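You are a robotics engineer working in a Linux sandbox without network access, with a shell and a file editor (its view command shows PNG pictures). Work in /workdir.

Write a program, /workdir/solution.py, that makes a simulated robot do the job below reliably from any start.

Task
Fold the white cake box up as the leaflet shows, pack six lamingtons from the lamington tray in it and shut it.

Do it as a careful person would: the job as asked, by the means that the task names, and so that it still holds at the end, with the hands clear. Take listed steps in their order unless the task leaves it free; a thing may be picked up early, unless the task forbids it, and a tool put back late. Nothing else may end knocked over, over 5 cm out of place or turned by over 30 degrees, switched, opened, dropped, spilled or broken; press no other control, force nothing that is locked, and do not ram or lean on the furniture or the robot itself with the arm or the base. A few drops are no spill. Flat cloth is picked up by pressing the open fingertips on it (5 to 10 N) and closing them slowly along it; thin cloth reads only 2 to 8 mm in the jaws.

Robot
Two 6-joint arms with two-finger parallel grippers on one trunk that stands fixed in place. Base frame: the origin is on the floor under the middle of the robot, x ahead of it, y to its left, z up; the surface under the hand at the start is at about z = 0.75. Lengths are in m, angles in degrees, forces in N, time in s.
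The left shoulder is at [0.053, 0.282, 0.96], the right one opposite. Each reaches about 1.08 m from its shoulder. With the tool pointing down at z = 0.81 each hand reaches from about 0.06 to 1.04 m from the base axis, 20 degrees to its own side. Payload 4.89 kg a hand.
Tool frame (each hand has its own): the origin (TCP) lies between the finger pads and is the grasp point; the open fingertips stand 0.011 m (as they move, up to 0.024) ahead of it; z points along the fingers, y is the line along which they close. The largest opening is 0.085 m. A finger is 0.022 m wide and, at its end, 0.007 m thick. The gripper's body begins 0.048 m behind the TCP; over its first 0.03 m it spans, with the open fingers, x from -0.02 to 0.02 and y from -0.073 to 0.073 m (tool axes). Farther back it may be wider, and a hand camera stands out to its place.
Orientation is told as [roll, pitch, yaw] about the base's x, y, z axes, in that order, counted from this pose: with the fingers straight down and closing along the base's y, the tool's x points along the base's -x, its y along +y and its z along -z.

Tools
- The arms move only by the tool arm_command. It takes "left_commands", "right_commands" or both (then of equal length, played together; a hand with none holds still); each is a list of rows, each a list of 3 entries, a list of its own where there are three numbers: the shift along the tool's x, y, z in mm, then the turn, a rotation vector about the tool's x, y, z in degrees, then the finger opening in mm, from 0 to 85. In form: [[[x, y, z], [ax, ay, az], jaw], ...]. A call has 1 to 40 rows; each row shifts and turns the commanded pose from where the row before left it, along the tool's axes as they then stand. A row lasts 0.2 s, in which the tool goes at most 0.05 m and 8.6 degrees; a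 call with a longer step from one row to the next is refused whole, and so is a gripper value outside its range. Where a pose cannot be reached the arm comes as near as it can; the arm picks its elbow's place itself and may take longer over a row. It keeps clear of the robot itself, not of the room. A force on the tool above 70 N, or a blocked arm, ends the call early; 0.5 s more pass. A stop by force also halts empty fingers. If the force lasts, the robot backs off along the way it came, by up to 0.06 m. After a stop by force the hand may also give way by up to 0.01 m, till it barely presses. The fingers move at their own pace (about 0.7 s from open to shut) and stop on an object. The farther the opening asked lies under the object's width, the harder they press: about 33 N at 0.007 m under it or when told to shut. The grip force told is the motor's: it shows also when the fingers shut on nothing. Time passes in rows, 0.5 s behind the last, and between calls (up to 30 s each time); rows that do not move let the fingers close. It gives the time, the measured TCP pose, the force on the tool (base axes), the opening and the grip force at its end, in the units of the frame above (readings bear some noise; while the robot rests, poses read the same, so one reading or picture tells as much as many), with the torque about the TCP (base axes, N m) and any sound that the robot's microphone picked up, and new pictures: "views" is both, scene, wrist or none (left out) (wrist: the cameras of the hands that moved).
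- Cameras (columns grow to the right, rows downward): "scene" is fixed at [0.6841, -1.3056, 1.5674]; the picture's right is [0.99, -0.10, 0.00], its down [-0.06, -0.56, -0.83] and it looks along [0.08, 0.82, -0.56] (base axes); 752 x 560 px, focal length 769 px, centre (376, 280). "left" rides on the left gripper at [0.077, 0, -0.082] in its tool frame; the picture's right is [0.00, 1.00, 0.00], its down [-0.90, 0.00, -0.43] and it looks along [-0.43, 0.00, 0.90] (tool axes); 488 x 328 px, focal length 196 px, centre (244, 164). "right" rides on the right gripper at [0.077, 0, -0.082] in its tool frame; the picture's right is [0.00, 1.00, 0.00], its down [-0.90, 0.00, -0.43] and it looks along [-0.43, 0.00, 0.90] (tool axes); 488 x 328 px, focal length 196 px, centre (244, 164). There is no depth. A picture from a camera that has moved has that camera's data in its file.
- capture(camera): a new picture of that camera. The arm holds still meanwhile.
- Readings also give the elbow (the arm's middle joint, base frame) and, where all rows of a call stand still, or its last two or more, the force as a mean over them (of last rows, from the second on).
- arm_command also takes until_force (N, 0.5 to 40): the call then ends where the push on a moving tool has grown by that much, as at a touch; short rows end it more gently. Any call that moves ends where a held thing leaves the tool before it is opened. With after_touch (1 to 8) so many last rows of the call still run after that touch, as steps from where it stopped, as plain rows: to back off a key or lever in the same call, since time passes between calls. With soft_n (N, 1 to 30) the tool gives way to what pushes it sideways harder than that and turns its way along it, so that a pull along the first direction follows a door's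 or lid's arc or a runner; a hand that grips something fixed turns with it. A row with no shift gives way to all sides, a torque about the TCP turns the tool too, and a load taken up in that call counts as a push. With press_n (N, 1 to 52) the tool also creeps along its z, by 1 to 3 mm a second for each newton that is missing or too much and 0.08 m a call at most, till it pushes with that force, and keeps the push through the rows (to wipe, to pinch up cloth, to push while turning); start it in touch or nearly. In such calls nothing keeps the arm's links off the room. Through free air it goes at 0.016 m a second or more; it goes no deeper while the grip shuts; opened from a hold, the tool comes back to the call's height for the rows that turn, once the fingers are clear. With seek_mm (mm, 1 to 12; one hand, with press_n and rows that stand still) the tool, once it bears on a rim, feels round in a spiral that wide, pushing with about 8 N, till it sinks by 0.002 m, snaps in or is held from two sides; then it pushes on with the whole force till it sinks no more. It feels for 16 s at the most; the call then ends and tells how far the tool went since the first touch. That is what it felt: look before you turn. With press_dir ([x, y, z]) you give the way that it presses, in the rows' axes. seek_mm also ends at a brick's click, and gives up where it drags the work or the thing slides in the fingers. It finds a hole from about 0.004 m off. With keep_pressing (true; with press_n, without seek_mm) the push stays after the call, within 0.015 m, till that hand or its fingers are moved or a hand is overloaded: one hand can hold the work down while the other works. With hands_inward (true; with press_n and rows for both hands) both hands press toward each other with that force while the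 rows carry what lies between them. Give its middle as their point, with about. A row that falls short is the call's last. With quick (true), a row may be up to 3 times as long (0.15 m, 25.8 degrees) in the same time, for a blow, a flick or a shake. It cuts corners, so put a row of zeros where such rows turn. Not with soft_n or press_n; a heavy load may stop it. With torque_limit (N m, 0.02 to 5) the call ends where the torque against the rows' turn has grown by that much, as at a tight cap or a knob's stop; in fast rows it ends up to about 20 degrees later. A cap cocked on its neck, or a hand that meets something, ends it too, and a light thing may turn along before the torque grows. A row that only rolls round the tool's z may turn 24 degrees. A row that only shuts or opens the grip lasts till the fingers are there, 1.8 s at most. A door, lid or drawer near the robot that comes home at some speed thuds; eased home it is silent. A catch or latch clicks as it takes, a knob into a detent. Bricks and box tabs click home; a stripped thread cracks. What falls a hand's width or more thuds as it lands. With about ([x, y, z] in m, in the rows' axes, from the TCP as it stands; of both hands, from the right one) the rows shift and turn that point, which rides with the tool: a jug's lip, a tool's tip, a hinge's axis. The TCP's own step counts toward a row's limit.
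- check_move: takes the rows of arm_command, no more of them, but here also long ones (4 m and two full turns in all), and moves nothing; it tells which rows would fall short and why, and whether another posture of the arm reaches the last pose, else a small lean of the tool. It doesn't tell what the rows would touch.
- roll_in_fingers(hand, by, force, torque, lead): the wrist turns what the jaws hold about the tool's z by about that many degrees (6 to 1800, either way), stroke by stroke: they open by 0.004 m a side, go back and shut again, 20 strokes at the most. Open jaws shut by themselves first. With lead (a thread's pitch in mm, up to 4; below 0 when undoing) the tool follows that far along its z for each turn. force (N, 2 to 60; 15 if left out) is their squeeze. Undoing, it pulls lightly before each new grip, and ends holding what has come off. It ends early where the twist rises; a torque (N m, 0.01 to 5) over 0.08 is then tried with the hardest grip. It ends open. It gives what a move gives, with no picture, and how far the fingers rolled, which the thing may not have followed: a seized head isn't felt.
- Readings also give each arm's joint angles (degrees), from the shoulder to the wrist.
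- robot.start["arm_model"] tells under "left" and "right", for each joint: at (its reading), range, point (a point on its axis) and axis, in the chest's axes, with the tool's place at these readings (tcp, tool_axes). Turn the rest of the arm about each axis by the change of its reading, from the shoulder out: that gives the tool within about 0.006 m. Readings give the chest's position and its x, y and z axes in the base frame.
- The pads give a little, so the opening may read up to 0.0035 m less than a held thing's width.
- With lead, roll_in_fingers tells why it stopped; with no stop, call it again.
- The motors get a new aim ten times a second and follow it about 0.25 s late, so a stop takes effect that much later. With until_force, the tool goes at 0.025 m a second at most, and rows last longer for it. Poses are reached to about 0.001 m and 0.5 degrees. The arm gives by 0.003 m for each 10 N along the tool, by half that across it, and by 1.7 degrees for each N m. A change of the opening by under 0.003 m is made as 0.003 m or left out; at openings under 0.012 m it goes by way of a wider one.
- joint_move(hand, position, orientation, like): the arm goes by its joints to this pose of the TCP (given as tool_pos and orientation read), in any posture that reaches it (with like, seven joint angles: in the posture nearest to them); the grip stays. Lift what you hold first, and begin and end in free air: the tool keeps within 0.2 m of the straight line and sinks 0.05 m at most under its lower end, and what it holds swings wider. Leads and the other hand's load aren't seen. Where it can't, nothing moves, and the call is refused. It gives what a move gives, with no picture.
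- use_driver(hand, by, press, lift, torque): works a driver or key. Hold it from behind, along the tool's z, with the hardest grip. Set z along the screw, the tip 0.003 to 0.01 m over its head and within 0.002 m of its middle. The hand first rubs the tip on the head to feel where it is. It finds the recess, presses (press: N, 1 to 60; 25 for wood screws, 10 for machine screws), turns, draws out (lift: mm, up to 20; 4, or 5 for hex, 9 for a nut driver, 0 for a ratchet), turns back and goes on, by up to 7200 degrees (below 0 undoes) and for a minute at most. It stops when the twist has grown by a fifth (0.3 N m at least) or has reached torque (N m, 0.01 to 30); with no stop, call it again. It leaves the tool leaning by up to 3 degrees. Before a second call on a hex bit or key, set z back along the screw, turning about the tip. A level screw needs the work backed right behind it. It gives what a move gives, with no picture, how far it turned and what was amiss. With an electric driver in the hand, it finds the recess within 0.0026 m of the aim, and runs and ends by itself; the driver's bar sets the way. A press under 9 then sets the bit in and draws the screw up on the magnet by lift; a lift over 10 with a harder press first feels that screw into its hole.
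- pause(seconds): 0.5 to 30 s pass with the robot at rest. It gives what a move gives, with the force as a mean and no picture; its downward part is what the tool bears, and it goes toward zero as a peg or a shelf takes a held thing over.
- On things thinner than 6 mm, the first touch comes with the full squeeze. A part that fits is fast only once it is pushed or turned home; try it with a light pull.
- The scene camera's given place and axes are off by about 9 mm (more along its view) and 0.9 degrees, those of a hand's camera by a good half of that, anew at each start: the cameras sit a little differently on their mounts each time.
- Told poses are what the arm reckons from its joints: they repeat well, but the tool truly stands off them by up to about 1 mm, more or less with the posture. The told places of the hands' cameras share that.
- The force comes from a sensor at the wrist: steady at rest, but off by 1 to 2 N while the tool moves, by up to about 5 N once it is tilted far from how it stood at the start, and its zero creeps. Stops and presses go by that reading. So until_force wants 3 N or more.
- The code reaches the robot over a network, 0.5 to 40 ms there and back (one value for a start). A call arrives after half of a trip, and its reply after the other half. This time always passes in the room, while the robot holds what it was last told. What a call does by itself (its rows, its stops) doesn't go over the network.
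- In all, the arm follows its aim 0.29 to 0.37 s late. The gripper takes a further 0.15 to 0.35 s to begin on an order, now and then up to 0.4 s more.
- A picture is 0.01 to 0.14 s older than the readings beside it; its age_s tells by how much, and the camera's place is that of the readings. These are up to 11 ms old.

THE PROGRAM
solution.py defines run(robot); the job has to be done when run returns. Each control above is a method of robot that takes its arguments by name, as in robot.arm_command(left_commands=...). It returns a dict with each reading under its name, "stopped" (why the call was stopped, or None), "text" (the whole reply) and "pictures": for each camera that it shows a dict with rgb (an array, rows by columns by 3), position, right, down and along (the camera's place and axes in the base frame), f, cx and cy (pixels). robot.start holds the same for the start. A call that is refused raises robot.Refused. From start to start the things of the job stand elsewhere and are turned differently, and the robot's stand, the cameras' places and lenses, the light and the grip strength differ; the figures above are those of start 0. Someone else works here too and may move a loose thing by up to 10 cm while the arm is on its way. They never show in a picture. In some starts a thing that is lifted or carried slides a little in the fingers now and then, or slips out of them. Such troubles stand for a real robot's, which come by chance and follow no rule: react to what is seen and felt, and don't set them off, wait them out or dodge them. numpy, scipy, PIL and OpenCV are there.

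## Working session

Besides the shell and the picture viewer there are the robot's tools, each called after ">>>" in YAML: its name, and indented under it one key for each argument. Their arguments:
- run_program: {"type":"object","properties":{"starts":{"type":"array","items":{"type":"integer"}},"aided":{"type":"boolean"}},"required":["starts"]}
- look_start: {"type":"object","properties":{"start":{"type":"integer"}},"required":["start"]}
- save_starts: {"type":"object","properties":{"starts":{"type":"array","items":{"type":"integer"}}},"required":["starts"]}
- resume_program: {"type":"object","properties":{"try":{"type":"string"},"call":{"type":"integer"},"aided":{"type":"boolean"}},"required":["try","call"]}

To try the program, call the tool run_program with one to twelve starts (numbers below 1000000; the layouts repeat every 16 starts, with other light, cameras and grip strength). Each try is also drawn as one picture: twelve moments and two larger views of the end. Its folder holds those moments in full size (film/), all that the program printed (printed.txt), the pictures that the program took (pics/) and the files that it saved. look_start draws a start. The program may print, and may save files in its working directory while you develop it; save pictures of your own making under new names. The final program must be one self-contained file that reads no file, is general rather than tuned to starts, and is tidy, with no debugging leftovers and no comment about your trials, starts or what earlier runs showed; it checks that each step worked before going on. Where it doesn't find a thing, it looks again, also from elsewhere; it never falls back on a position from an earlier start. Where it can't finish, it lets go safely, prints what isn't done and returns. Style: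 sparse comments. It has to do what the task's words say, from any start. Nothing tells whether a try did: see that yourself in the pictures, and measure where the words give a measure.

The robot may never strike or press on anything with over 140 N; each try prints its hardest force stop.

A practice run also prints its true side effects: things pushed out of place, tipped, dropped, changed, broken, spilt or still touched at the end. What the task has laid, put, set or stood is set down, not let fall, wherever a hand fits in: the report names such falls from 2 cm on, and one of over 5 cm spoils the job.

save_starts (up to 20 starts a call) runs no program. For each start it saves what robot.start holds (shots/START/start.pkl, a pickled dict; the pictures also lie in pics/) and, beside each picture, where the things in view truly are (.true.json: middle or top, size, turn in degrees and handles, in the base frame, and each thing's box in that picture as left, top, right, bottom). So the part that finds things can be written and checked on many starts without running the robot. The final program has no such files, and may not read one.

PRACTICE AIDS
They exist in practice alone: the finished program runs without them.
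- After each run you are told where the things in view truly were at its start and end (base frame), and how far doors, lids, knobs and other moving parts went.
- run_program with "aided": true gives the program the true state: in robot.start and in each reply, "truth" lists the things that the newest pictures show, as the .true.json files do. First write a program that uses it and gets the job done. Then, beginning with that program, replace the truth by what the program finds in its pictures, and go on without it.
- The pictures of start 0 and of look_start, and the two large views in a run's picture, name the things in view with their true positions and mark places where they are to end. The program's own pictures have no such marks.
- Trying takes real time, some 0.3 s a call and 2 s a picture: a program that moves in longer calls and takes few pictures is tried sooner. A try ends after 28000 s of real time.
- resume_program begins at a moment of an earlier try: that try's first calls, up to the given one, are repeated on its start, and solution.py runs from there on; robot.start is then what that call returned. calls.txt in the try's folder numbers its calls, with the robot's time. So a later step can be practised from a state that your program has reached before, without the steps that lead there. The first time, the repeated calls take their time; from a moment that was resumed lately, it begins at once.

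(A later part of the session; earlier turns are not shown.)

View /workdir/tmp/leaf.png

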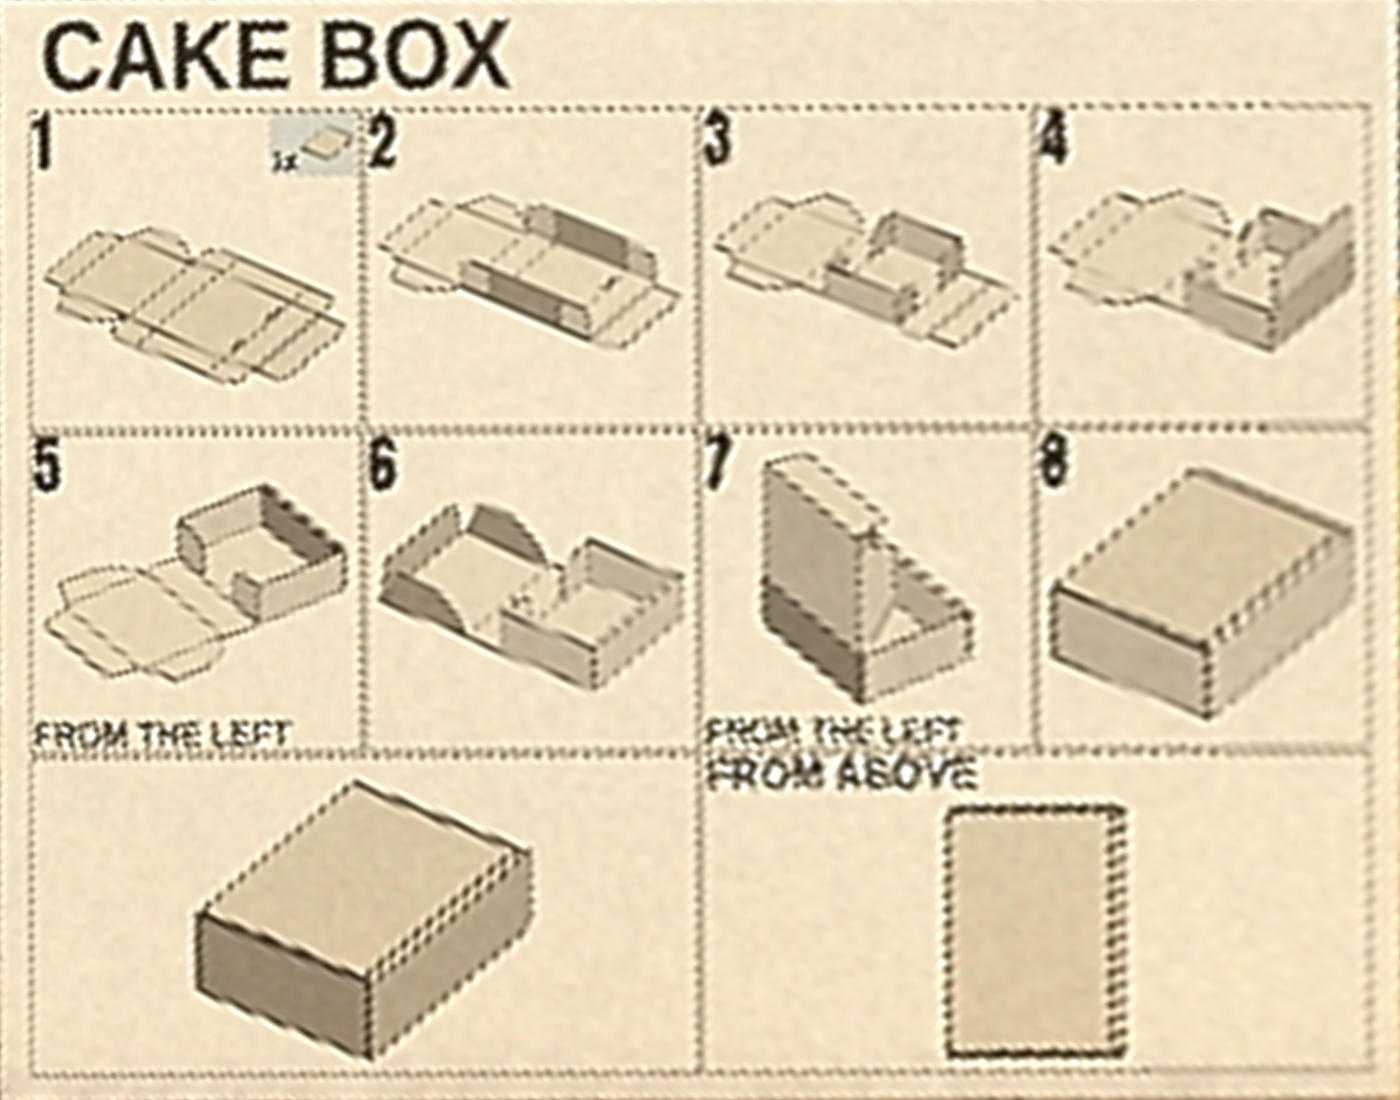

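```bash
cd /workdir; python3 -c "
import json,pickle,numpy as np
from collections import defaultdict
A=defaultdict(list)
for i in range(16):
    T={}
    for c in ['scene','left','right']:
        d=json.load(open(f'shots/{i}/pics/000_{c}.true.json'))
        for t in d['things']: T[t['name']]=t
    b=T['white cake box']; c=np.array(b['centre'])
    a=np.radians(b['yaw']-90)
    R=np.array([[np.cos(a),np.sin(a),0],[-np.sin(a),np.cos(a),0],[0,0,1]])
    for k,t in T.items():
        if 'pivot' in t:
            A[k].append(np.r_[R@(t['centre']-c),R@(t['pivot']-c),R@t['axis'],t['shut_open'],R@(t['handles'][0]-c) if 'handles' in t else [0,0,0]])
        if 'top' in t: A[k].append(R@(t['top']-c))
        if 'tray' in k: print(t)
np.set_printoptions(suppress=True,linewidth=200)
for k,v in A.items(): print(k,len(v),(np.mean(v,0)).round(4))
"
```

```text
{'name': 'lamington tray', 'centre': [0.796, 0.195, 0.756], 'size': [0.19, 0.27, 0.012], 'yaw': 69.0, 'tilt': 0, 'foot_top_z': [0.75, 0.762], 'box': [321, 158, 478, 262]}
{'name': 'lamington tray', 'centre': [0.743, 0.074, 0.756], 'size': [0.19, 0.27, 0.012], 'yaw': 128.0, 'tilt': 0, 'foot_top_z': [0.75, 0.762], 'box': [340, 137, 461, 254]}
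{'name': 'lamington tray', 'centre': [0.801, 0.324, 0.756], 'size': [0.19, 0.27, 0.012], 'yaw': -4.0, 'tilt': 0, 'foot_top_z': [0.75, 0.762], 'box': [366, 179, 488, 246]}
{'name': 'lamington tray', 'centre': [0.788, 0.166, 0.756], 'size': [0.19, 0.27, 0.012], 'yaw': 37.0, 'tilt': 0, 'foot_top_z': [0.75, 0.762], 'box': [348, 127, 488, 250]}
{'name': 'lamington tray', 'centre': [0.77, 0.162, 0.756], 'size': [0.19, 0.27, 0.012], 'yaw': 100.0, 'tilt': 0, 'foot_top_z': [0.75, 0.762], 'box': [344, 155, 434, 247]}
{'name': 'lamington tray', 'centre': [0.748, 0.214, 0.756], 'size': [0.19, 0.27, 0.012], 'yaw': 72.0, 'tilt': 0, 'foot_top_z': [0.75, 0.762], 'box': [362, 148, 488, 259]}
{'name': 'lamington tray', 'centre': [0.772, 0.273, 0.756], 'size': [0.19, 0.27, 0.012], 'yaw': -156.0, 'tilt': 0, 'foot_top_z': [0.75, 0.762], 'box': [347, 166, 488, 267]}
{'name': 'lamington tray', 'centre': [0.75, 0.245, 0.756], 'size': [0.19, 0.27, 0.012], 'yaw': 36.0, 'tilt': 0, 'foot_top_z': [0.75, 0.762], 'box': [336, 141, 476, 246]}
white cake box inside 16 [-0.0018 -0.0001  0.002 ]
white cake box right side 16 [ 0.0003  0.1241  0.      0.0002  0.0964  0.      0.9984 -0.0027  0.     90.      0.      0.      0.      0.    ]
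white cake box right back ear 16 [-0.0996  0.1242  0.     -0.0705  0.1249  0.      0.0027  0.9984  0.     90.      0.     -0.1223  0.12    0.    ]
white cake box right front ear 14 [ 0.1004  0.1237  0.      0.0711  0.1246  0.     -0.0025 -0.9984  0.     90.      0.      0.123   0.1194  0.    ]
white cake box back wall 14 [-0.1017  0.0004  0.     -0.0741  0.0002  0.      0.0037  0.9985  0.     90.      0.      0.      0.      0.    ]
white cake box right lid wing 10 [-0.2012  0.1135  0.     -0.198   0.0927  0.      0.9974 -0.0046  0.     90.      0.     -0.2145  0.1318  0.    ]
white cake box front wall 14 [ 0.1017 -0.0004  0.      0.0741 -0.0004  0.     -0.0028 -0.9985  0.     90.      0.      0.      0.      0.    ]
white cake box wall top 10 [ 0.1324 -0.0008  0.      0.1291 -0.0009  0.     -0.0029 -0.9989  0.     90.      0.      0.      0.      0.    ]
white cake box lid 8 [-0.1984  0.0006  0.     -0.1292  0.0006  0.      0.0052  0.9977  0.     90.      0.      0.      0.      0.    ]
white cake box left back ear 3 [-0.1007 -0.1234  0.     -0.0708 -0.1246  0.      0.0042  0.9971  0.     90.      0.     -0.1232 -0.1128  0.    ]
white cake box left side 1 [ 0.0004 -0.1244  0.     -0.0004 -0.0963  0.     -0.9985  0.0068  0.     90.      0.      0.      0.      0.    ]
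white cake box left lid wing 2 [-0.2018 -0.1124  0.     -0.1987 -0.092   0.     -0.9981  0.0043  0.     90.      0.     -0.2153 -0.1306  0.    ]
white cake box inner wall 6 [ 0.1631 -0.0009  0.      0.1356 -0.0007  0.     -0.001  -0.9997  0.     90.      0.      0.1822 -0.0008  0.    ]
white cake box lid flap 3 [-0.2902  0.0002  0.     -0.2671  0.0001  0.      0.0031  0.9983  0.     90.      0.     -0.3064  0.0003  0.    ]
```

```bash
mkdir -p /workdir/dev; cd /workdir; cat > dev/lib0.py <<'EOF'
import numpy as np, cv2, time, pickle
from scipy.spatial.transform import Rotation as Rot

DOWN = np.diag([-1.0, 1.0, -1.0])

def rot(axis, deg):
    a = np.asarray(axis, float)
    return Rot.from_rotvec(a / np.linalg.norm(a) * np.radians(deg)).as_matrix()

def from_rpy(rpy):
    return Rot.from_euler('xyz', rpy, degrees=True).as_matrix() @ DOWN

def to_rpy(R):
    return Rot.from_matrix(R @ DOWN.T).as_euler('xyz', degrees=True)

class Rig:
    def __init__(s, robot):
        s.robot = robot
        s.r = robot.start
        s.jaw = {h: min(85, s.r[h + '_opening'] * 1000) for h in ('left', 'right')}
    def pose(s, h):
        return np.array(s.r[h + '_tool_pos']), from_rpy(s.r[h + '_orientation'])
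    def rows(s, h, way, step=0.04, turn=8.0):
        p, R = s.pose(h)
        out = []
        for w in way:
            q, Q = w[0], w[1]
            if len(w) > 2: s.jaw[h] = w[2]
            rv = Rot.from_matrix(R.T @ Q).as_rotvec()
            n = max(1, int(np.ceil(max(np.linalg.norm(q - p) / step, np.degrees(np.linalg.norm(rv)) / turn) - 1e-6)))
            d = (q - p) / n
            for i in range(n):
                out.append([(R.T @ d * 1000).tolist(), np.degrees(rv / n).tolist(), float(s.jaw[h])])
                R = R @ Rot.from_rotvec(rv / n).as_matrix()
            p = q
        return out
    def go(s, left=None, right=None, step=0.04, turn=8.0, **kw):
        rows = {h: s.rows(h, w, step, turn) for h, w in (('left', left), ('right', right)) if w}
        n = max(len(v) for v in rows.values())
        for h, v in rows.items():
            v += [[[0, 0, 0], [0, 0, 0], v[-1][2]]] * (n - len(v))
        for i in range(0, n, 40):
            s.r = s.robot.arm_command(**{h + '_commands': v[i:i + 40] for h, v in rows.items()}, **kw)
            if s.r['stopped']:
                print('stopped:', s.r['stopped']); break
        return s.r
EOF
cat > dev/e1.py <<'EOF'
def run(robot):
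    import os
    print(os.getcwd(), [a for a in dir(robot) if a[0] != '_'])
    g = Rig(robot)
    T = {t['name']: t for t in robot.start['truth']}
    print(list(T))
    c = np.array(T['white cake box']['centre']); a = T['white cake box']['yaw'] - 90
    B = rot([0,0,1], a)
    t = time.time()
    r = g.go(right=[(c + B @ [-0.06, 0.0, 0.2], rot([0,0,1], a - 90) @ rot([0,1,0], 20) @ DOWN)], views='both')
    print(time.time() - t, r['text'], r.keys())
    r = g.go(right=[(c + B @ [0.1, 0.0, 0.08], rot([0,0,1], a - 90) @ rot([0,1,0], 20) @ DOWN)], views='wrist')
    r = g.go(right=[(c + B @ [-0.22, 0.0, 0.08], rot([0,0,1], a - 90) @ rot([0,1,0], 20) @ DOWN)], views='wrist')
    r = g.go(right=[(c + B @ [-0.0, 0.0, 0.08], rot([0,0,1], a - 90) @ rot([0,1,0], 20) @ DOWN, 0)], views='both')
    t = time.time()
    r = g.go(right=[(np.array([0.95, -0.2, 0.92]), rot([0,1,0], -20) @ DOWN, 85)], views='both')
    print(time.time() - t, r['text'])
    t = time.time()
    r = robot.capture(camera='right')
    print(time.time() - t, r['text'], r.keys())
EOF
cat dev/lib0.py dev/e1.py > solution.py
```

```text
(no output)
```

>>> run_program:
  starts: [4]
  aided: true

```text
start 4: the program ran to its end; ended at 10 s after 6 calls; force stops 0; side effects: none; picture: runs/002_start4/film.png
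truly, at the start (base frame, m): white cake box middle [0.719, -0.228, 0.751], turned -174.0 degrees; lamington middle [0.721, 0.114, 0.769], turned -10.0 degrees; white cake box inside top [0.719, -0.23, 0.753], turned -174.0 degrees; lamington middle [0.797, 0.104, 0.769], turned -4.0 degrees; lamington middle [0.787, 0.029, 0.769], turned -13.0 degrees; lamington middle [0.807, 0.18, 0.769], turned -11.0 degrees; lamington middle [0.731, 0.19, 0.769], turned -2.0 degrees; lamington middle [0.711, 0.039, 0.769], turned -5.0 degrees; white cake box back wall middle [0.729, -0.329, 0.751], turned to -0.0 degrees (shut 90.0, open 0.0); white cake box right back ear middle [0.605, -0.34, 0.751], turned to 0.0 degrees (shut 90.0, open 0.0); white cake box right side middle [0.595, -0.241, 0.751], turned to 0.0 degrees (shut 90.0, open 0.0); white cake box lid middle [0.739, -0.425, 0.751], turned to 0.0 degrees (shut 90.0, open 0.0); white cake box right lid wing middle [0.627, -0.44, 0.751], turned to 0.0 degrees (shut 90.0, open 0.0); white cake box left back ear middle [0.852, -0.315, 0.751], turned to 0.0 degrees (shut 90.0, open 0.0); white cake box front wall middle [0.708, -0.127, 0.751], turned to -0.0 degrees (shut 90.0, open 0.0); white cake box right front ear middle [0.585, -0.141, 0.751], turned to -0.0 degrees (shut 90.0, open 0.0)
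truly, at the end (base frame, m): white cake box middle [0.719, -0.228, 0.751], turned -174.0 degrees; lamington middle [0.721, 0.114, 0.769], turned -10.0 degrees; white cake box inside top [0.719, -0.23, 0.753], turned -174.0 degrees; lamington middle [0.797, 0.104, 0.769], turned -4.0 degrees; lamington middle [0.787, 0.029, 0.769], turned -13.0 degrees; lamington middle [0.807, 0.18, 0.769], turned -11.0 degrees; lamington middle [0.731, 0.19, 0.769], turned -2.0 degrees; lamington middle [0.711, 0.039, 0.769], turned -5.0 degrees; leaflet middle [1.099, -0.2, 0.883], turned -73.0 degrees; white cake box left side middle [0.842, -0.215, 0.751], turned to 0.0 degrees (shut 90.0, open 0.0); white cake box left front ear middle [0.832, -0.116, 0.751], turned to -0.0 degrees (shut 90.0, open 0.0); white cake box left back ear middle [0.852, -0.315, 0.751], turned to 0.0 degrees (shut 90.0, open 0.0); white cake box left lid wing middle [0.851, -0.417, 0.751], turned to 0.0 degrees (shut 90.0, open 0.0); white cake box front wall middle [0.708, -0.127, 0.751], turned to -0.0 degrees (shut 90.0, open 0.0); white cake box back wall middle [0.729, -0.329, 0.751], turned to -0.0 degrees (shut 90.0, open 0.0); white cake box wall top middle [0.705, -0.096, 0.751], turned to -0.0 degrees (shut 90.0, open 0.0)
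truly, parts that move: white cake box back wall turns from 90 (shut) to 0 (open) degrees: -0 at the start, -0 to -0 on the way, -0 at the end; white cake box right back ear turns from 90 (shut) to 0 (open) degrees: 0 at the start, 0 to 0 on the way, 0 at the end; white cake box right side turns from 90 (shut) to 0 (open) degrees: 0 at the start, 0 to 0 on the way, 0 at the end; white cake box lid turns from 90 (shut) to 0 (open) degrees: 0 at the start, 0 to 0 on the way, 0 at the end; white cake box right lid wing turns from 90 (shut) to 0 (open) degrees: 0 at the start, 0 to 0 on the way, 0 at the end; white cake box left back ear turns from 90 (shut) to 0 (open) degrees: 0 at the start, 0 to 0 on the way, 0 at the end; white cake box front wall turns from 90 (shut) to 0 (open) degrees: -0 at the start, -0 to -0 on the way, -0 at the end; white cake box right front ear turns from 90 (shut) to 0 (open) degrees: -0 at the start, -0 to -0 on the way, -0 at the end
/workdir/runs/002_start4 ['Refused', 'start']
['white cake box', 'lamington', 'white cake box inside', 'white cake box back wall', 'white cake box right back ear', 'white cake box right side', 'white cake box lid', 'white cake box right lid wing', 'white cake box left back ear', 'white cake box front wall', 'white cake box right front ear']
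1.6130127906799316 time_s: 1.5
left_tool_pos: [0.5097, 0.2331, 1.0715]
left_orientation: [0.0, 0.0, 0.0]
left_contact_force: [0.5, -0.5, -0.1]
left_torque: [0.06, 0.05, 0.0]
left_opening: 0.0852
left_gripper_force: 0.0
left_joint angles: [6.6, -2.3, 0.0, 102.8, 100.4, 90.0, 6.7]
left_elbow: [0.042, 0.4152, 1.3849]
right_tool_pos: [0.725, -0.2874, 0.9513]
right_orientation: [-0.2, 20.1, 6.1]
right_contact_force: [0.8, 0.1, -0.3]
right_torque: [-0.01, 0.12, -0.02]
right_opening: 0.0852
right_gripper_force: 0.0
right_joint angles: [0.6, 39.4, 0.0, 61.6, 81.1, 92.1, -5.1]
right_elbow: [0.3299, -0.41, 1.2879]
right joints allow a turn about the tool's z of: [180.0, -170.0]
chest position: [0.0001, -0.0, 0.9601]
chest axes: [[1.0, 0.0001, -0.0001], [-0.0001, 1.0, 0.0], [0.0001, 0.0, 1.0]] dict_keys(['stopped', 'text', 'time_s', 'left_tool_pos', 'left_orientation', 'left_contact_force', 'left_torque', 'left_opening', 'left_gripper_force', 'left_joint angles', 'left_elbow', 'right_tool_pos', 'right_orientation', 'right_contact_force', 'right_torque', 'right_opening', 'right_gripper_force', 'right_joint angles', 'right_elbow', "right joints allow a turn about the tool's z of", 'chest position', 'chest axes', 'truth', 'pictures'])
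1.8507425785064697 time_s: 9.5
left_tool_pos: [0.5097, 0.2328, 1.0715]
left_orientation: [0.0, 0.0, 0.0]
left_contact_force: [0.4, -0.3, -0.3]
left_torque: [0.05, 0.06, -0.01]
left_opening: 0.0852
left_gripper_force: 0.1
left_joint angles: [6.7, -2.3, 0.0, 102.7, 100.4, 90.0, 6.7]
left_elbow: [0.042, 0.4152, 1.3849]
right_tool_pos: [0.9498, -0.2005, 0.9209]
right_orientation: [0.3, -20.0, -0.3]
right_contact_force: [0.4, 0.9, -0.1]
right_torque: [-0.12, 0.03, -0.03]
right_opening: 0.0852
right_gripper_force: 0.1
right_joint angles: [5.9, 55.2, 0.0, 47.7, 122.9, 91.8, 5.8]
right_elbow: [0.4071, -0.3771, 1.2019]
right joints allow a turn about the tool's z of: [170.0, -180.0]
chest position: [0.0001, -0.0, 0.9601]
chest axes: [[1.0, 0.0, 0.0], [0.0, 1.0, 0.0], [0.0, 0.0, 1.0]]
0.18478107452392578 taken dict_keys(['stopped', 'text', 'taken', 'truth', 'pictures'])
```

```bash
cd /workdir; ls -R runs/002_start4; cat runs/002_start4/calls.txt | cut -c1-300; cat > dev/mont.py <<'EOF'
import sys
from PIL import Image
out, cols, sc = sys.argv[1], int(sys.argv[2]), float(sys.argv[3])
ims=[Image.open(f).convert('RGB') for f in sys.argv[4:]]
ims=[i.resize((int(i.width*sc),int(i.height*sc)),Image.LANCZOS) for i in ims]
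w=max(i.width for i in ims);h=max(i.height for i in ims)
W=Image.new('RGB',(w*cols,h*((len(ims)+cols-1)//cols)))
for k,i in enumerate(ims): W.paste(i,((k%cols)*w,(k//cols)*h))
W.save(out)
EOF
python3 dev/mont.py tmp/m.png 2 1.8 runs/002_start4/pics/00[1-5]_right.png
```

```text
runs/002_start4:
calls.txt
film
film.png
pics
printed.txt
solution.py

runs/002_start4/film:
00_0s.png
01_0s.png
02_2s.png
03_2s.png
04_2s.png
05_7s.png
06_7s.png
07_10s.png
08_10s.png
09_10s.png
10_10s.png
11_10s.png

runs/002_start4/pics:
000_left.json
000_left.png
000_right.json
000_right.png
000_scene.json
000_scene.png
001_right.json
001_right.png
001_scene.json
001_scene.png
002_right.json
002_right.png
003_right.json
003_right.png
004_right.json
004_right.png
004_scene.json
004_scene.png
005_right.json
005_right.png
005_scene.json
005_scene.png
006_right.json
006_right.png
1 1.5 s arm_command
2 3.2 s arm_command
3 5.5 s arm_command
4 7.4 s arm_command
5 9.5 s arm_command
6 9.6 s capture
```

View /workdir/tmp/m.png

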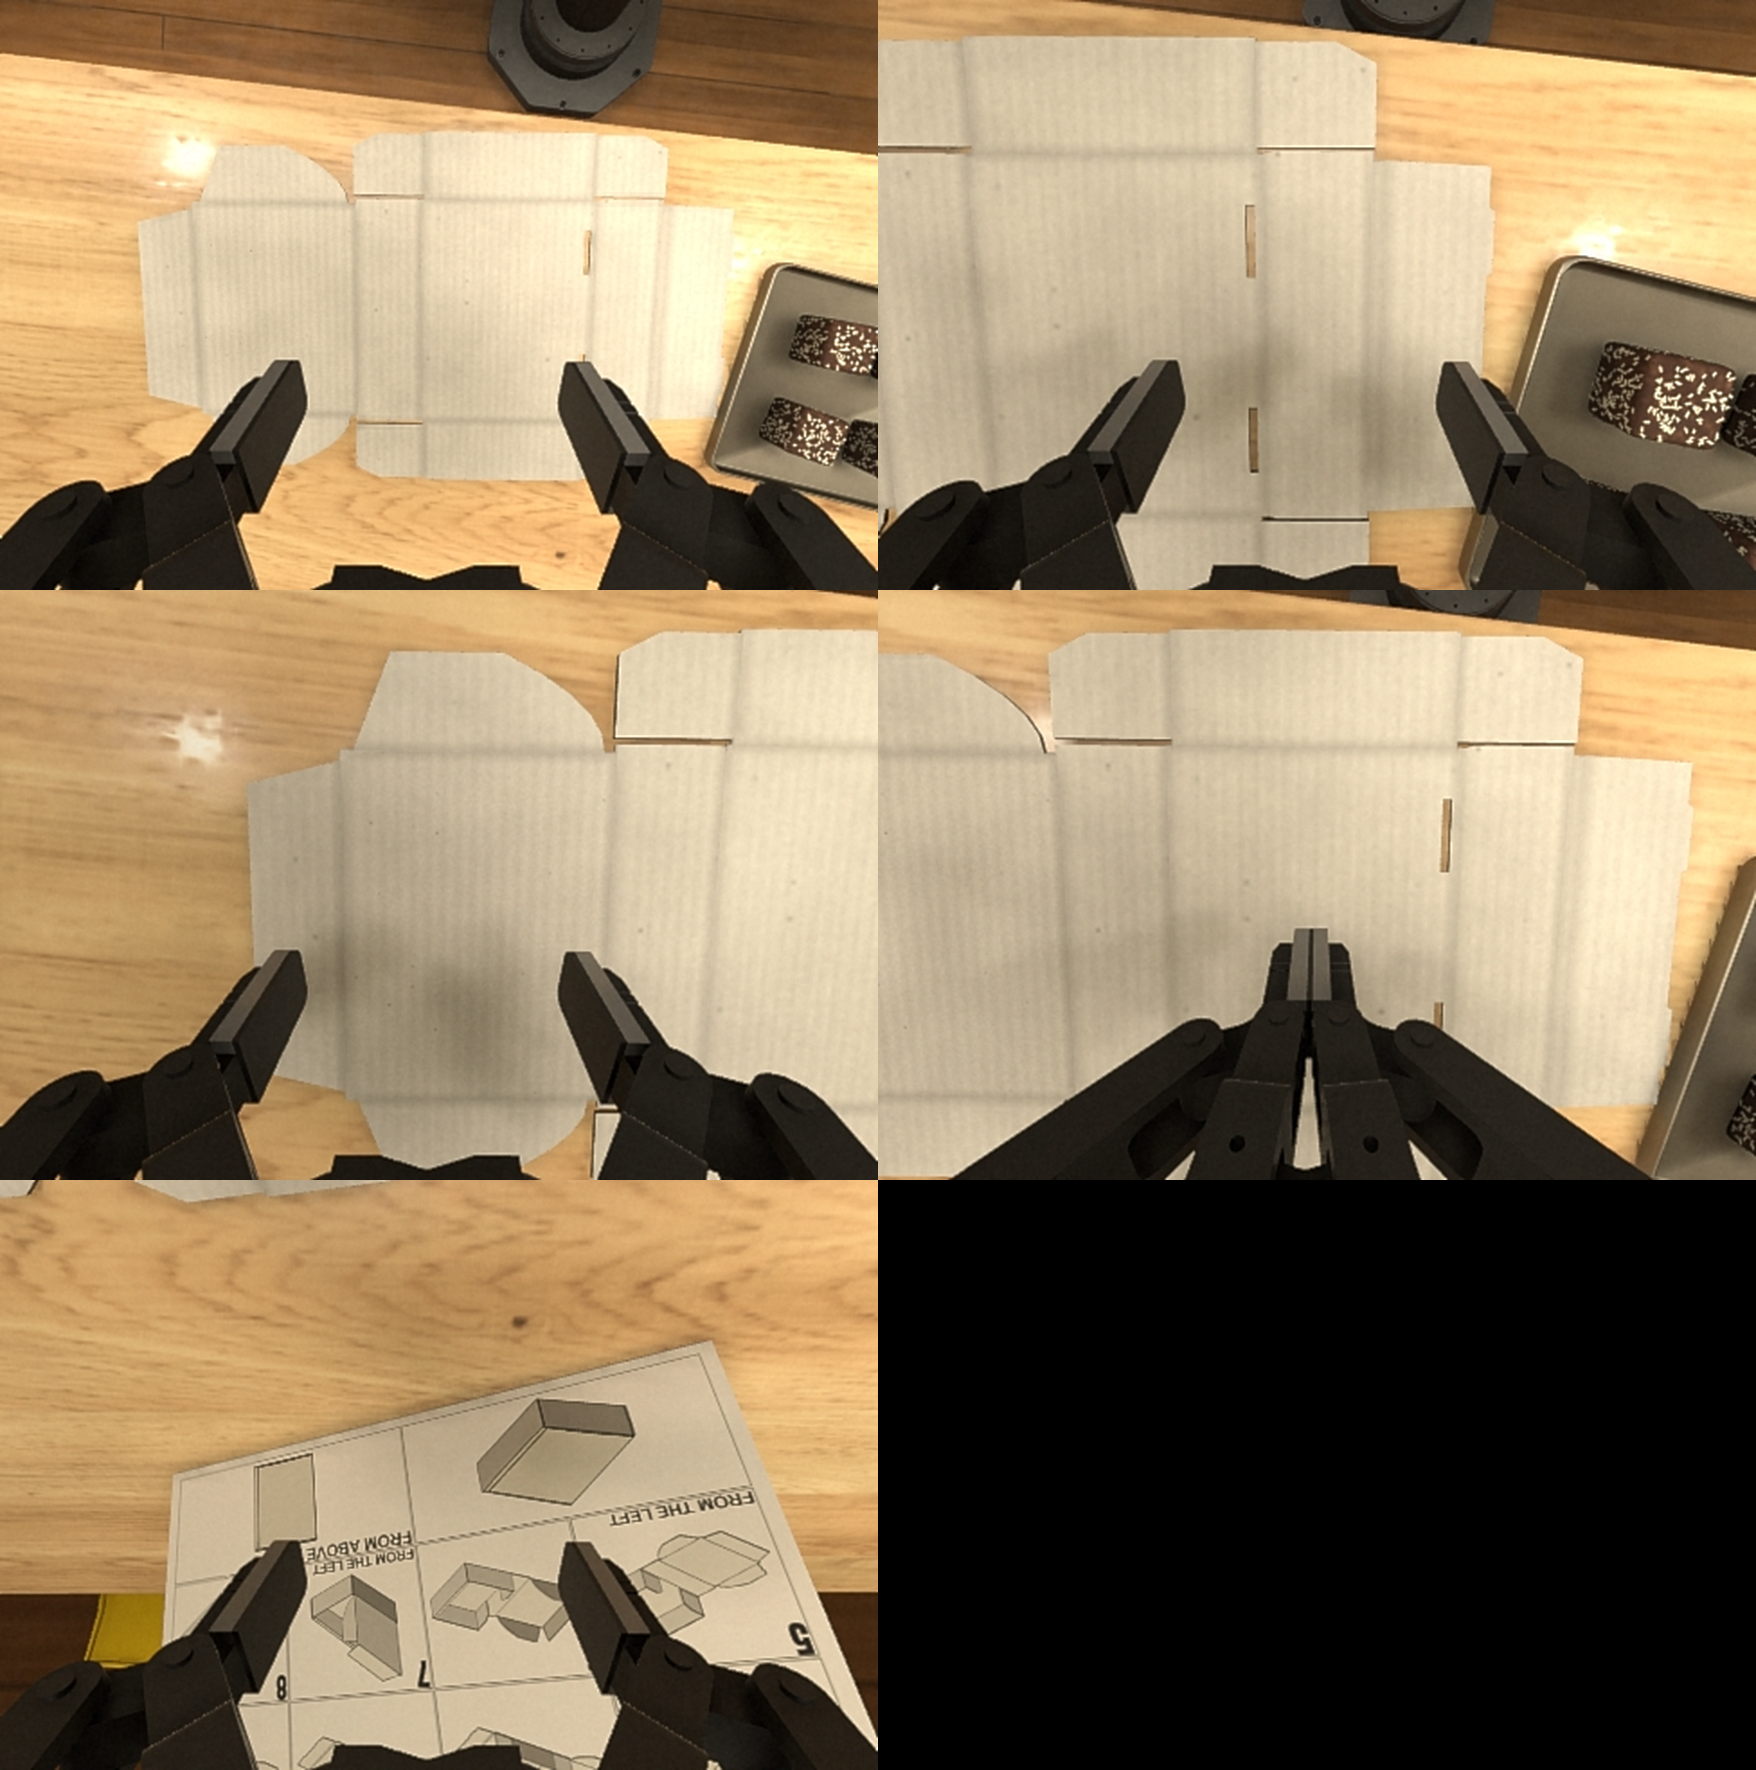

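```bash
cd /workdir; cat > dev/ortho.py <<'EOF'
import json,numpy as np,cv2,sys
from PIL import Image
def load(p):
    d=json.load(open(p+'.json')); d={k:np.array(v) for k,v in d.items()}
    d['rgb']=np.array(Image.open(p+'.png').convert('RGB')); return d
def proj(c,P):
    D=P-c['position']; z=D@c['along']
    return np.stack([c['cx']+c['f']*(D@c['right'])/z, c['cy']+c['f']*(D@c['down'])/z],-1)
def ortho(c,ctr,a,u0,u1,v0,v1,res,z=0.753):
    u,v=np.meshgrid(np.arange(u0,u1,res),np.arange(v1,v0,-res))
    a=np.radians(a)
    P=np.stack([ctr[0]+u*np.cos(a)-v*np.sin(a),ctr[1]+u*np.sin(a)+v*np.cos(a),u*0+z],-1)
    q=proj(c,P).astype(np.float32)-0.5
    return cv2.remap(c['rgb'],q[...,0],q[...,1],cv2.INTER_CUBIC)
EOF
python3 -c "
import sys; sys.path.insert(0,'dev')
from ortho import *
ims=[]
for n,(u0,u1) in (('003',(-0.33,-0.05)),('002',(-0.07,0.21))):
    c=load(f'runs/002_start4/pics/{n}_right')
    im=ortho(c,[0.719,-0.228],96,u0,u1,-0.06,0.17,0.0003)
    for u in np.arange(-0.33,0.21,0.01):
        x=int(round((u-u0)/0.0003))
        if 0<=x<im.shape[1]:
            im[::6,x]=(0,0,255); cv2.putText(im,str(int(round(u*100))),(x+1,12),0,0.4,(0,0,255))
    for v in np.arange(-0.06,0.17,0.01):
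        y=int(round((0.17-v)/0.0003))
        if 0<=y<im.shape[0]:
            im[y,::6]=(0,0,255); cv2.putText(im,str(int(round(v*100))),(1,y-1),0,0.4,(0,0,255))
    ims.append(im)
Image.fromarray(np.hstack(ims)).save('tmp/m.png')
"
```

```text
(no output)
```

View /workdir/tmp/m.png

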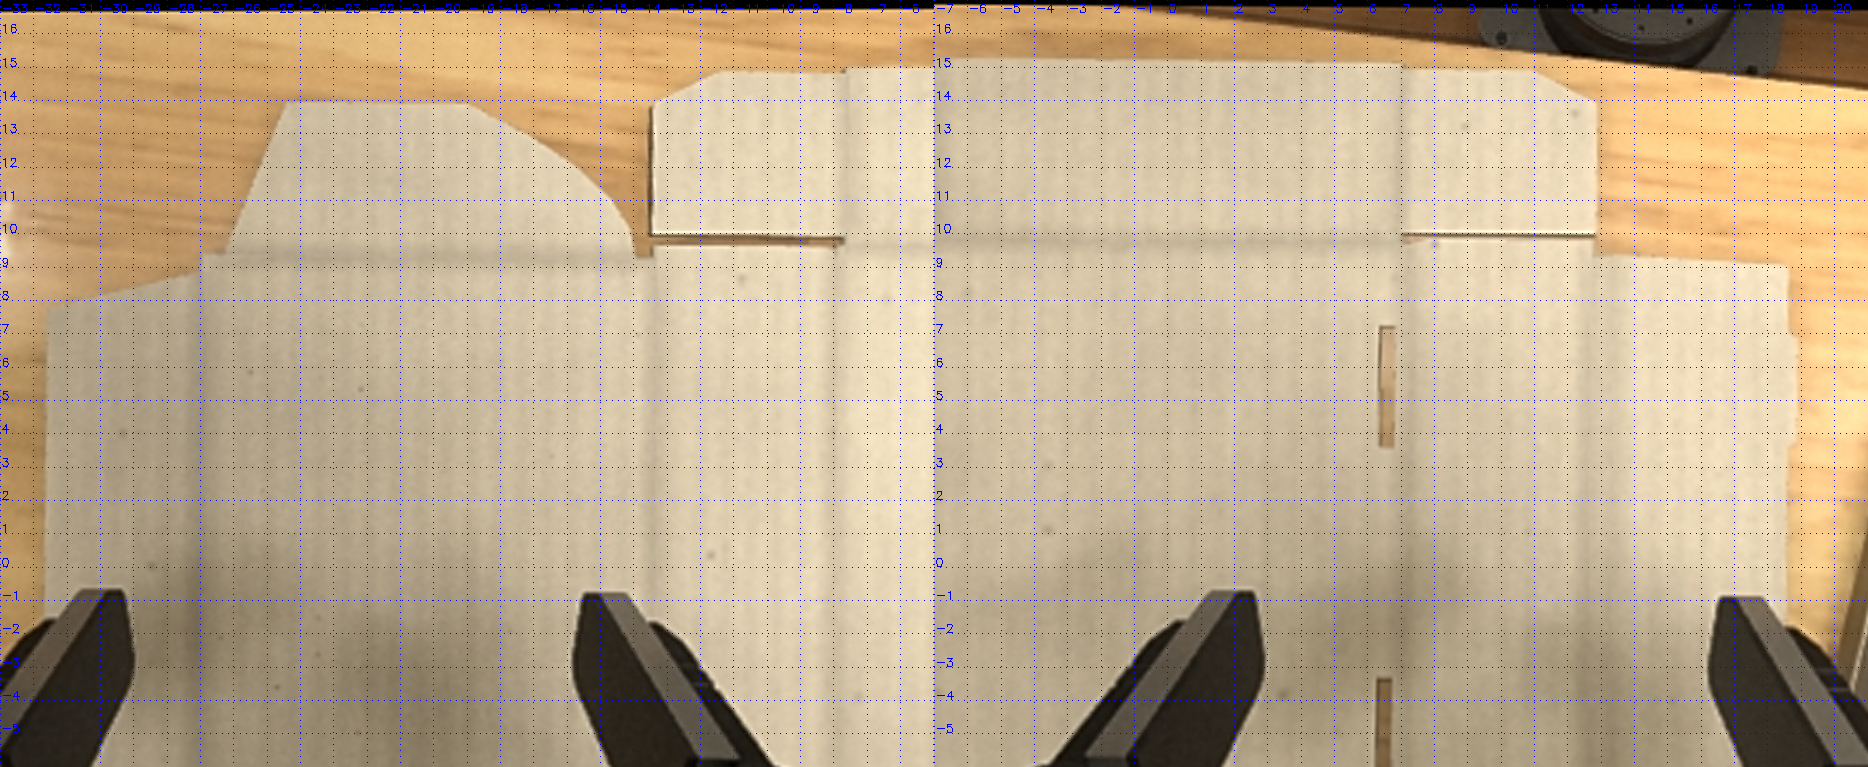

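```bash
cd /workdir; cat >> dev/lib0.py <<'EOF'

np.set_printoptions(suppress=True, precision=4, linewidth=200)
TIP = 0.024
def axes(z, x):
    z = np.array(z, float); z /= np.linalg.norm(z)
    x = np.array(x, float); x -= z * (x @ z); x /= np.linalg.norm(x)
    return np.column_stack([x, np.cross(z, x), z])

class Dev(Rig):
    def __init__(s, robot, box=None):
        super().__init__(robot)
        s.T = {}
        if box is None:
            s.truth(cams=())
            b = s.T['']; box = (b['centre'][0], b['centre'][1], b['yaw'] - 90)
        s.setbox(box)
    def setbox(s, box):
        s.c = np.array([box[0], box[1], 0.75]); s.B = rot([0, 0, 1], box[2])
    def truth(s, cams=('scene', 'left', 'right'), tag=''):
        T = {}
        L = [s.robot.capture(camera=c)['truth'] for c in cams] if cams else [s.r['truth']]
        for l in L:
            for t in l:
                if t['name'].startswith('white'): T[t['name'][15:]] = t
        s.T = T
        sh = lambda k: ''.join(w[0] for w in k.split())
        b = T.get('')
        print(tag, 'TRUTH', b and (b['centre'], b['yaw'], b['tilt']), ' '.join(f"{sh(k)}={t['now']:.0f}" for k, t in sorted(T.items()) if 'now' in t and abs(t['now']) >= 0.5))
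    def W(s, tip, R, jaw=0, off=(0, 0, TIP)):
        R = s.B @ R
        return (s.c + s.B @ np.array(tip) / 1000 - R @ np.array(off), R, jaw)
    def show(s, tag=''):
        o = tag
        for h in ('left', 'right'):
            p, R = s.pose(h)
            o += f"  {h[0]} tip {np.round(s.B.T @ (p + R[:, 2] * TIP - s.c) * 1000, 1)} F {np.round(s.B.T @ s.r[h + '_contact_force'], 1)} j {s.r[h + '_opening'] * 1000:.1f}"
        snd = [l for l in s.r['text'].split('\n') if 'sound' in l or 'heard' in l]
        print(o, *snd)
    def tip(s, h):
        p, R = s.pose(h)
        return s.B.T @ (p + R[:, 2] * TIP - s.c) * 1000
V0 = axes([0, 0, -1], [0, 1, 0])
EOF
cat > dev/e2.py <<'EOF'
def run(robot):
    g = Dev(robot)
    W = g.W
    RL = rot([0, 1, 0], 30) @ V0
    g.go(right=[W([-30, 165, 100], V0)], left=[W([60, 0, 200], RL)]); g.show('above')
    g.go(right=[W([-30, 160, 10], V0)], left=[W([60, 0, 15], RL)]); g.show('low')
    g.go(left=[W([60, 0, -5], RL)], until_force=12); g.show('hold')
    print(g.r['text'])
    g.go(right=[W([-30, 166, 10], V0)])
    g.go(right=[W([-30, 166, -5], V0)], until_force=4); g.show('table')
    z = g.tip('right')[2] + 1.2
    g.go(right=[W([-30, 166, z], V0)]); g.show('up')
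    g.go(right=[W([-30, 150, z], V0)], until_force=4, step=0.001); g.show('edge')
    v = g.tip('right')[1]
    g.truth()
    for th in (3, 6, 10, 15, 20, 30, 45, 60, 75, 90):
        t = np.radians(th)
        g.go(right=[W([-30, v - 55 * (1 - np.cos(t)) - min(th, 10) * 0.05, z + 55 * np.sin(t) * (1 - 0.2 * th / 90)], V0)], step=0.002); g.show(str(th))
        g.truth(cams=('right',))
    g.go(right=[W([-30, 170, 60], V0)], step=0.01); g.show('off')
    g.truth()
    robot.pause(seconds=10)
    g.truth()
EOF
cat dev/lib0.py dev/e2.py > solution.py
```

```text
(no output)
```

>>> run_program:
  starts: [7]
  aided: true

```text
start 7: the program ran to its end; ended at 43 s after 38 calls; force stops 0; side effects: cake box is still touched; picture: runs/003_start7/film.png
truly, at the start (base frame, m): white cake box middle [0.809, -0.172, 0.751], turned 174.0 degrees; lamington middle [0.735, 0.191, 0.769], turned -85.0 degrees; white cake box inside top [0.809, -0.174, 0.753], turned 174.0 degrees; lamington middle [0.811, 0.194, 0.769], turned -90.0 degrees; lamington middle [0.887, 0.197, 0.769], turned -82.0 degrees; lamington middle [0.738, 0.115, 0.769], turned -93.0 degrees; lamington middle [0.89, 0.121, 0.769], turned -91.0 degrees; lamington middle [0.814, 0.118, 0.769], turned -84.0 degrees; white cake box right side middle [0.685, -0.159, 0.751], turned to -0.0 degrees (shut 90.0, open 0.0); white cake box right back ear middle [0.675, -0.258, 0.751], turned to 0.0 degrees (shut 90.0, open 0.0); white cake box right front ear middle [0.696, -0.059, 0.751], turned to -0.0 degrees (shut 90.0, open 0.0); white cake box right lid wing middle [0.675, -0.36, 0.751], turned to 0.0 degrees (shut 90.0, open 0.0); white cake box back wall middle [0.798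, -0.273, 0.751], turned to -0.0 degrees (shut 90.0, open 0.0); white cake box lid middle [0.788, -0.369, 0.751], turned to 0.0 degrees (shut 90.0, open 0.0); white cake box front wall middle [0.82, -0.071, 0.751], turned to -0.0 degrees (shut 90.0, open 0.0); white cake box wall top middle [0.823, -0.04, 0.751], turned to -0.0 degrees (shut 90.0, open 0.0)
truly, at the end (base frame, m): white cake box middle [0.822, -0.173, 0.752], turned 174.0 degrees; white cake box inside top [0.822, -0.175, 0.753], turned 174.0 degrees; lamington middle [0.887, 0.197, 0.769], turned -82.0 degrees; lamington middle [0.89, 0.121, 0.769], turned -91.0 degrees; lamington middle [0.814, 0.118, 0.769], turned -84.0 degrees; white cake box front wall middle [0.832, -0.072, 0.752], turned to 0.0 degrees (shut 90.0, open 0.0); white cake box wall top middle [0.836, -0.041, 0.752], turned to -0.0 degrees (shut 90.0, open 0.0); white cake box inner wall middle [0.839, -0.011, 0.752], turned to -0.0 degrees (shut 90.0, open 0.0); white cake box right side middle [0.699, -0.16, 0.752], turned to 0.1 degrees (shut 90.0, open 0.0); white cake box right front ear middle [0.709, -0.061, 0.752], turned to 0.0 degrees (shut 90.0, open 0.0); white cake box right back ear middle [0.689, -0.26, 0.752], turned to 0.0 degrees (shut 90.0, open 0.0); white cake box left front ear middle [0.956, -0.086, 0.752], turned to 0.0 degrees (shut 90.0, open 0.0); white cake box left side middle [0.946, -0.186, 0.752], turned to 0.0 degrees (shut 90.0, open 0.0); white cake box back wall middle [0.812, -0.274, 0.751], turned to -0.0 degrees (shut 90.0, open 0.0); white cake box right lid wing middle [0.689, -0.362, 0.752], turned to 0.0 degrees (shut 90.0, open 0.0); white cake box left back ear middle [0.935, -0.285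, 0.752], turned to 0.0 degrees (shut 90.0, open 0.0)
truly, parts that move: white cake box right side turns from 90 (shut) to 0 (open) degrees: -0 at the start, -0 to 0.1 on the way, 0.1 at the end; white cake box right back ear turns from 90 (shut) to 0 (open) degrees: 0 at the start, 0 to 0 on the way, 0 at the end; white cake box right front ear turns from 90 (shut) to 0 (open) degrees: -0 at the start, -0 to -0 on the way, 0 at the end; white cake box right lid wing turns from 90 (shut) to 0 (open) degrees: 0 at the start, 0 to 0 on the way, 0 at the end; white cake box back wall turns from 90 (shut) to 0 (open) degrees: -0 at the start, -0 to -0 on the way, -0 at the end; white cake box lid turns from 90 (shut) to 0 (open) degrees: 0 at the start, 0 to 0 on the way, 0 at the end; white cake box front wall turns from 90 (shut) to 0 (open) degrees: -0 at the start, -0 to -0 on the way, 0 at the end; white cake box wall top turns from 90 (shut) to 0 (open) degrees: -0 at the start, -0 to -0 on the way, -0 at the end
s allow a turn about the tool's z of: [190.0, -160.0]
chest position: [0.0001, -0.0001, 0.96]
chest axes: [[1.0, 0.0, 0.0], [0.0, 1.0, 0.0], [0.0, 0.0, 1.0]]
stopped in row 1 (left hand): the force on the tool changed by as much as was asked; the commanded pose now lies on the row's line, as far along as the tool got
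stopped: stopped in row 1 (right hand): the force on the tool changed by as much as was asked; the commanded pose now lies on the row's line, as far along as the tool got
table  l tip [60.2  0.6  4.6] F [-0.4  0.2  1.3] j 0.0  r tip [-30.  165.9  -0.1] F [ 0.1 -0.3  0.1] j 0.0
up  l tip [60.2  0.5  4.7] F [-0.6  0.1  0.8] j 0.0  r tip [-29.9 165.9   0.9] F [ 0.2  0.1 -0.1] j 0.0
edge  l tip [60.1  0.3  4.7] F [-0.4 -0.7  0.9] j 0.0  r tip [-30.6 149.8   0.6] F [0.4 1.2 0.1] j 0.0
 TRUTH ([0.821, -0.173, 0.752], 174.0, 0) 
3  l tip [60.2  0.5  4.7] F [-0.3 -0.3  0.4] j 0.0  r tip [-29.2 150.1   4.8] F [-0.1  0.3 -0.1] j 0.0
 TRUTH ([0.822, -0.173, 0.752], 174.0, 0) 
6  l tip [60.2  0.4  4.7] F [ 0.2 -0.1  0.9] j 0.0  r tip [-30.  148.8   6. ] F [-0.1  0.4 -0.5] j 0.0
 TRUTH ([0.822, -0.173, 0.752], 174.0, 0) 
10  l tip [60.2  0.5  4.7] F [-0.4 -0.3  0.6] j 0.0  r tip [-30.  148.5  10.9] F [ 0.3  0.4 -0.2] j 0.0
 TRUTH ([0.822, -0.173, 0.752], 174.0, 0) 
15  l tip [60.2  0.5  4.7] F [-0.2  0.2  0.7] j 0.0  r tip [-29.6 147.2  14.5] F [ 0.4  0.3 -0.3] j 0.0
 TRUTH ([0.822, -0.173, 0.752], 174.0, 0) 
20  l tip [60.2  0.4  4.7] F [0.  0.  0.6] j 0.0  r tip [-30.1 146.3  18.9] F [ 0.3 -0.3 -0.3] j 0.0
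 TRUTH ([0.822, -0.173, 0.752], 174.0, 0) 
30  l tip [60.2  0.5  4.7] F [-0.3 -0.   0.6] j 0.0  r tip [-30.3 141.5  26.8] F [0.4 0.2 0. ] j 0.0
 TRUTH ([0.822, -0.173, 0.752], 174.0, 0) 
45  l tip [60.2  0.5  4.7] F [-0.3  0.2  0.3] j 0.0  r tip [-30.9 132.6  36.6] F [ 0.4  0.5 -0.6] j 0.0
 TRUTH ([0.822, -0.173, 0.752], 174.0, 0) 
60  l tip [60.2  0.5  4.7] F [-0.3  0.2  0.7] j 0.0  r tip [-30.  122.6  42. ] F [ 0.3  0.6 -0.1] j 0.0
 TRUTH ([0.822, -0.173, 0.752], 174.0, 0) 
75  l tip [60.2  0.5  4.7] F [-0.1 -0.2  0.5] j 0.0  r tip [-30.  108.8  45.4] F [ 0.2  0.6 -0.4] j 0.0
 TRUTH ([0.822, -0.173, 0.752], 174.0, 0) 
90  l tip [60.1  0.4  4.7] F [-0.4  0.1  0.9] j 0.0  r tip [-30.   94.2  44.8] F [ 0.1  0.1 -0.2] j 0.0
 TRUTH ([0.822, -0.173, 0.752], 174.0, 0) 
off  l tip [60.2  0.5  4.7] F [-0.4  0.2  1.1] j 0.0  r tip [-30.1 170.   60.4] F [-0.3 -0.   0.2] j 0.0
 TRUTH ([0.822, -0.173, 0.752], 174.0, 0) 
 TRUTH ([0.822, -0.173, 0.752], 174.0, 0)
```

```bash
cd /workdir; sed -i "s/print('stopped:', s.r\['stopped'\]); break/print('stopped:', s.r['stopped'][:60]); break/" dev/lib0.py
cat > dev/e2.py <<'EOF'
def run(robot):
    g = Dev(robot)
    W = g.W
    RL = rot([0, 1, 0], 30) @ V0
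    g.go(right=[W([-30, 165, 100], V0)], left=[W([60, 0, 200], RL)])
    g.go(right=[W([-30, 166, 10], V0)], left=[W([60, 0, 12], RL)])
    g.go(left=[W([60, 0, -5], RL)], until_force=4); g.show('hold')
    d = g.pose('left')[1].T @ [0, 0, -1]
    g.r = robot.arm_command(left_commands=[[[0, 0, 0], [0, 0, 0], 0]] * 5, press_n=20, press_dir=d.tolist(), keep_pressing=True); g.show('press')
    print(g.r['text'].split('\n')[-2:])
    g.go(right=[W([-30, 166, -5], V0)], until_force=4); g.show('table')
    z = g.tip('right')[2] + 0.8
    g.go(right=[W([-30, 166, z], V0)]); g.show('up')
    g.go(right=[W([-30, 150, z], V0)], until_force=4, step=0.001); g.show('edge')
    v = g.tip('right')[1] - 1.0
    g.go(right=[W([-30, v, z], V0)]); g.show('load')
    for th in (5, 10, 15, 20, 30, 45, 60, 75, 90):
        t = np.radians(th)
        g.go(right=[W([-30, v - 55 * (1 - np.cos(t)) - min(th, 10) * 0.05, z + 55 * np.sin(t) * (1 - 0.2 * th / 90)], V0)], step=0.002); g.show(str(th))
        g.truth(cams=('right',))
    g.go(right=[W([-30, 170, 60], V0)], step=0.01); g.show('off')
    g.truth()
    robot.pause(seconds=10)
    g.truth()
EOF
cat dev/lib0.py dev/e2.py > solution.py
```

```text
(no output)
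```

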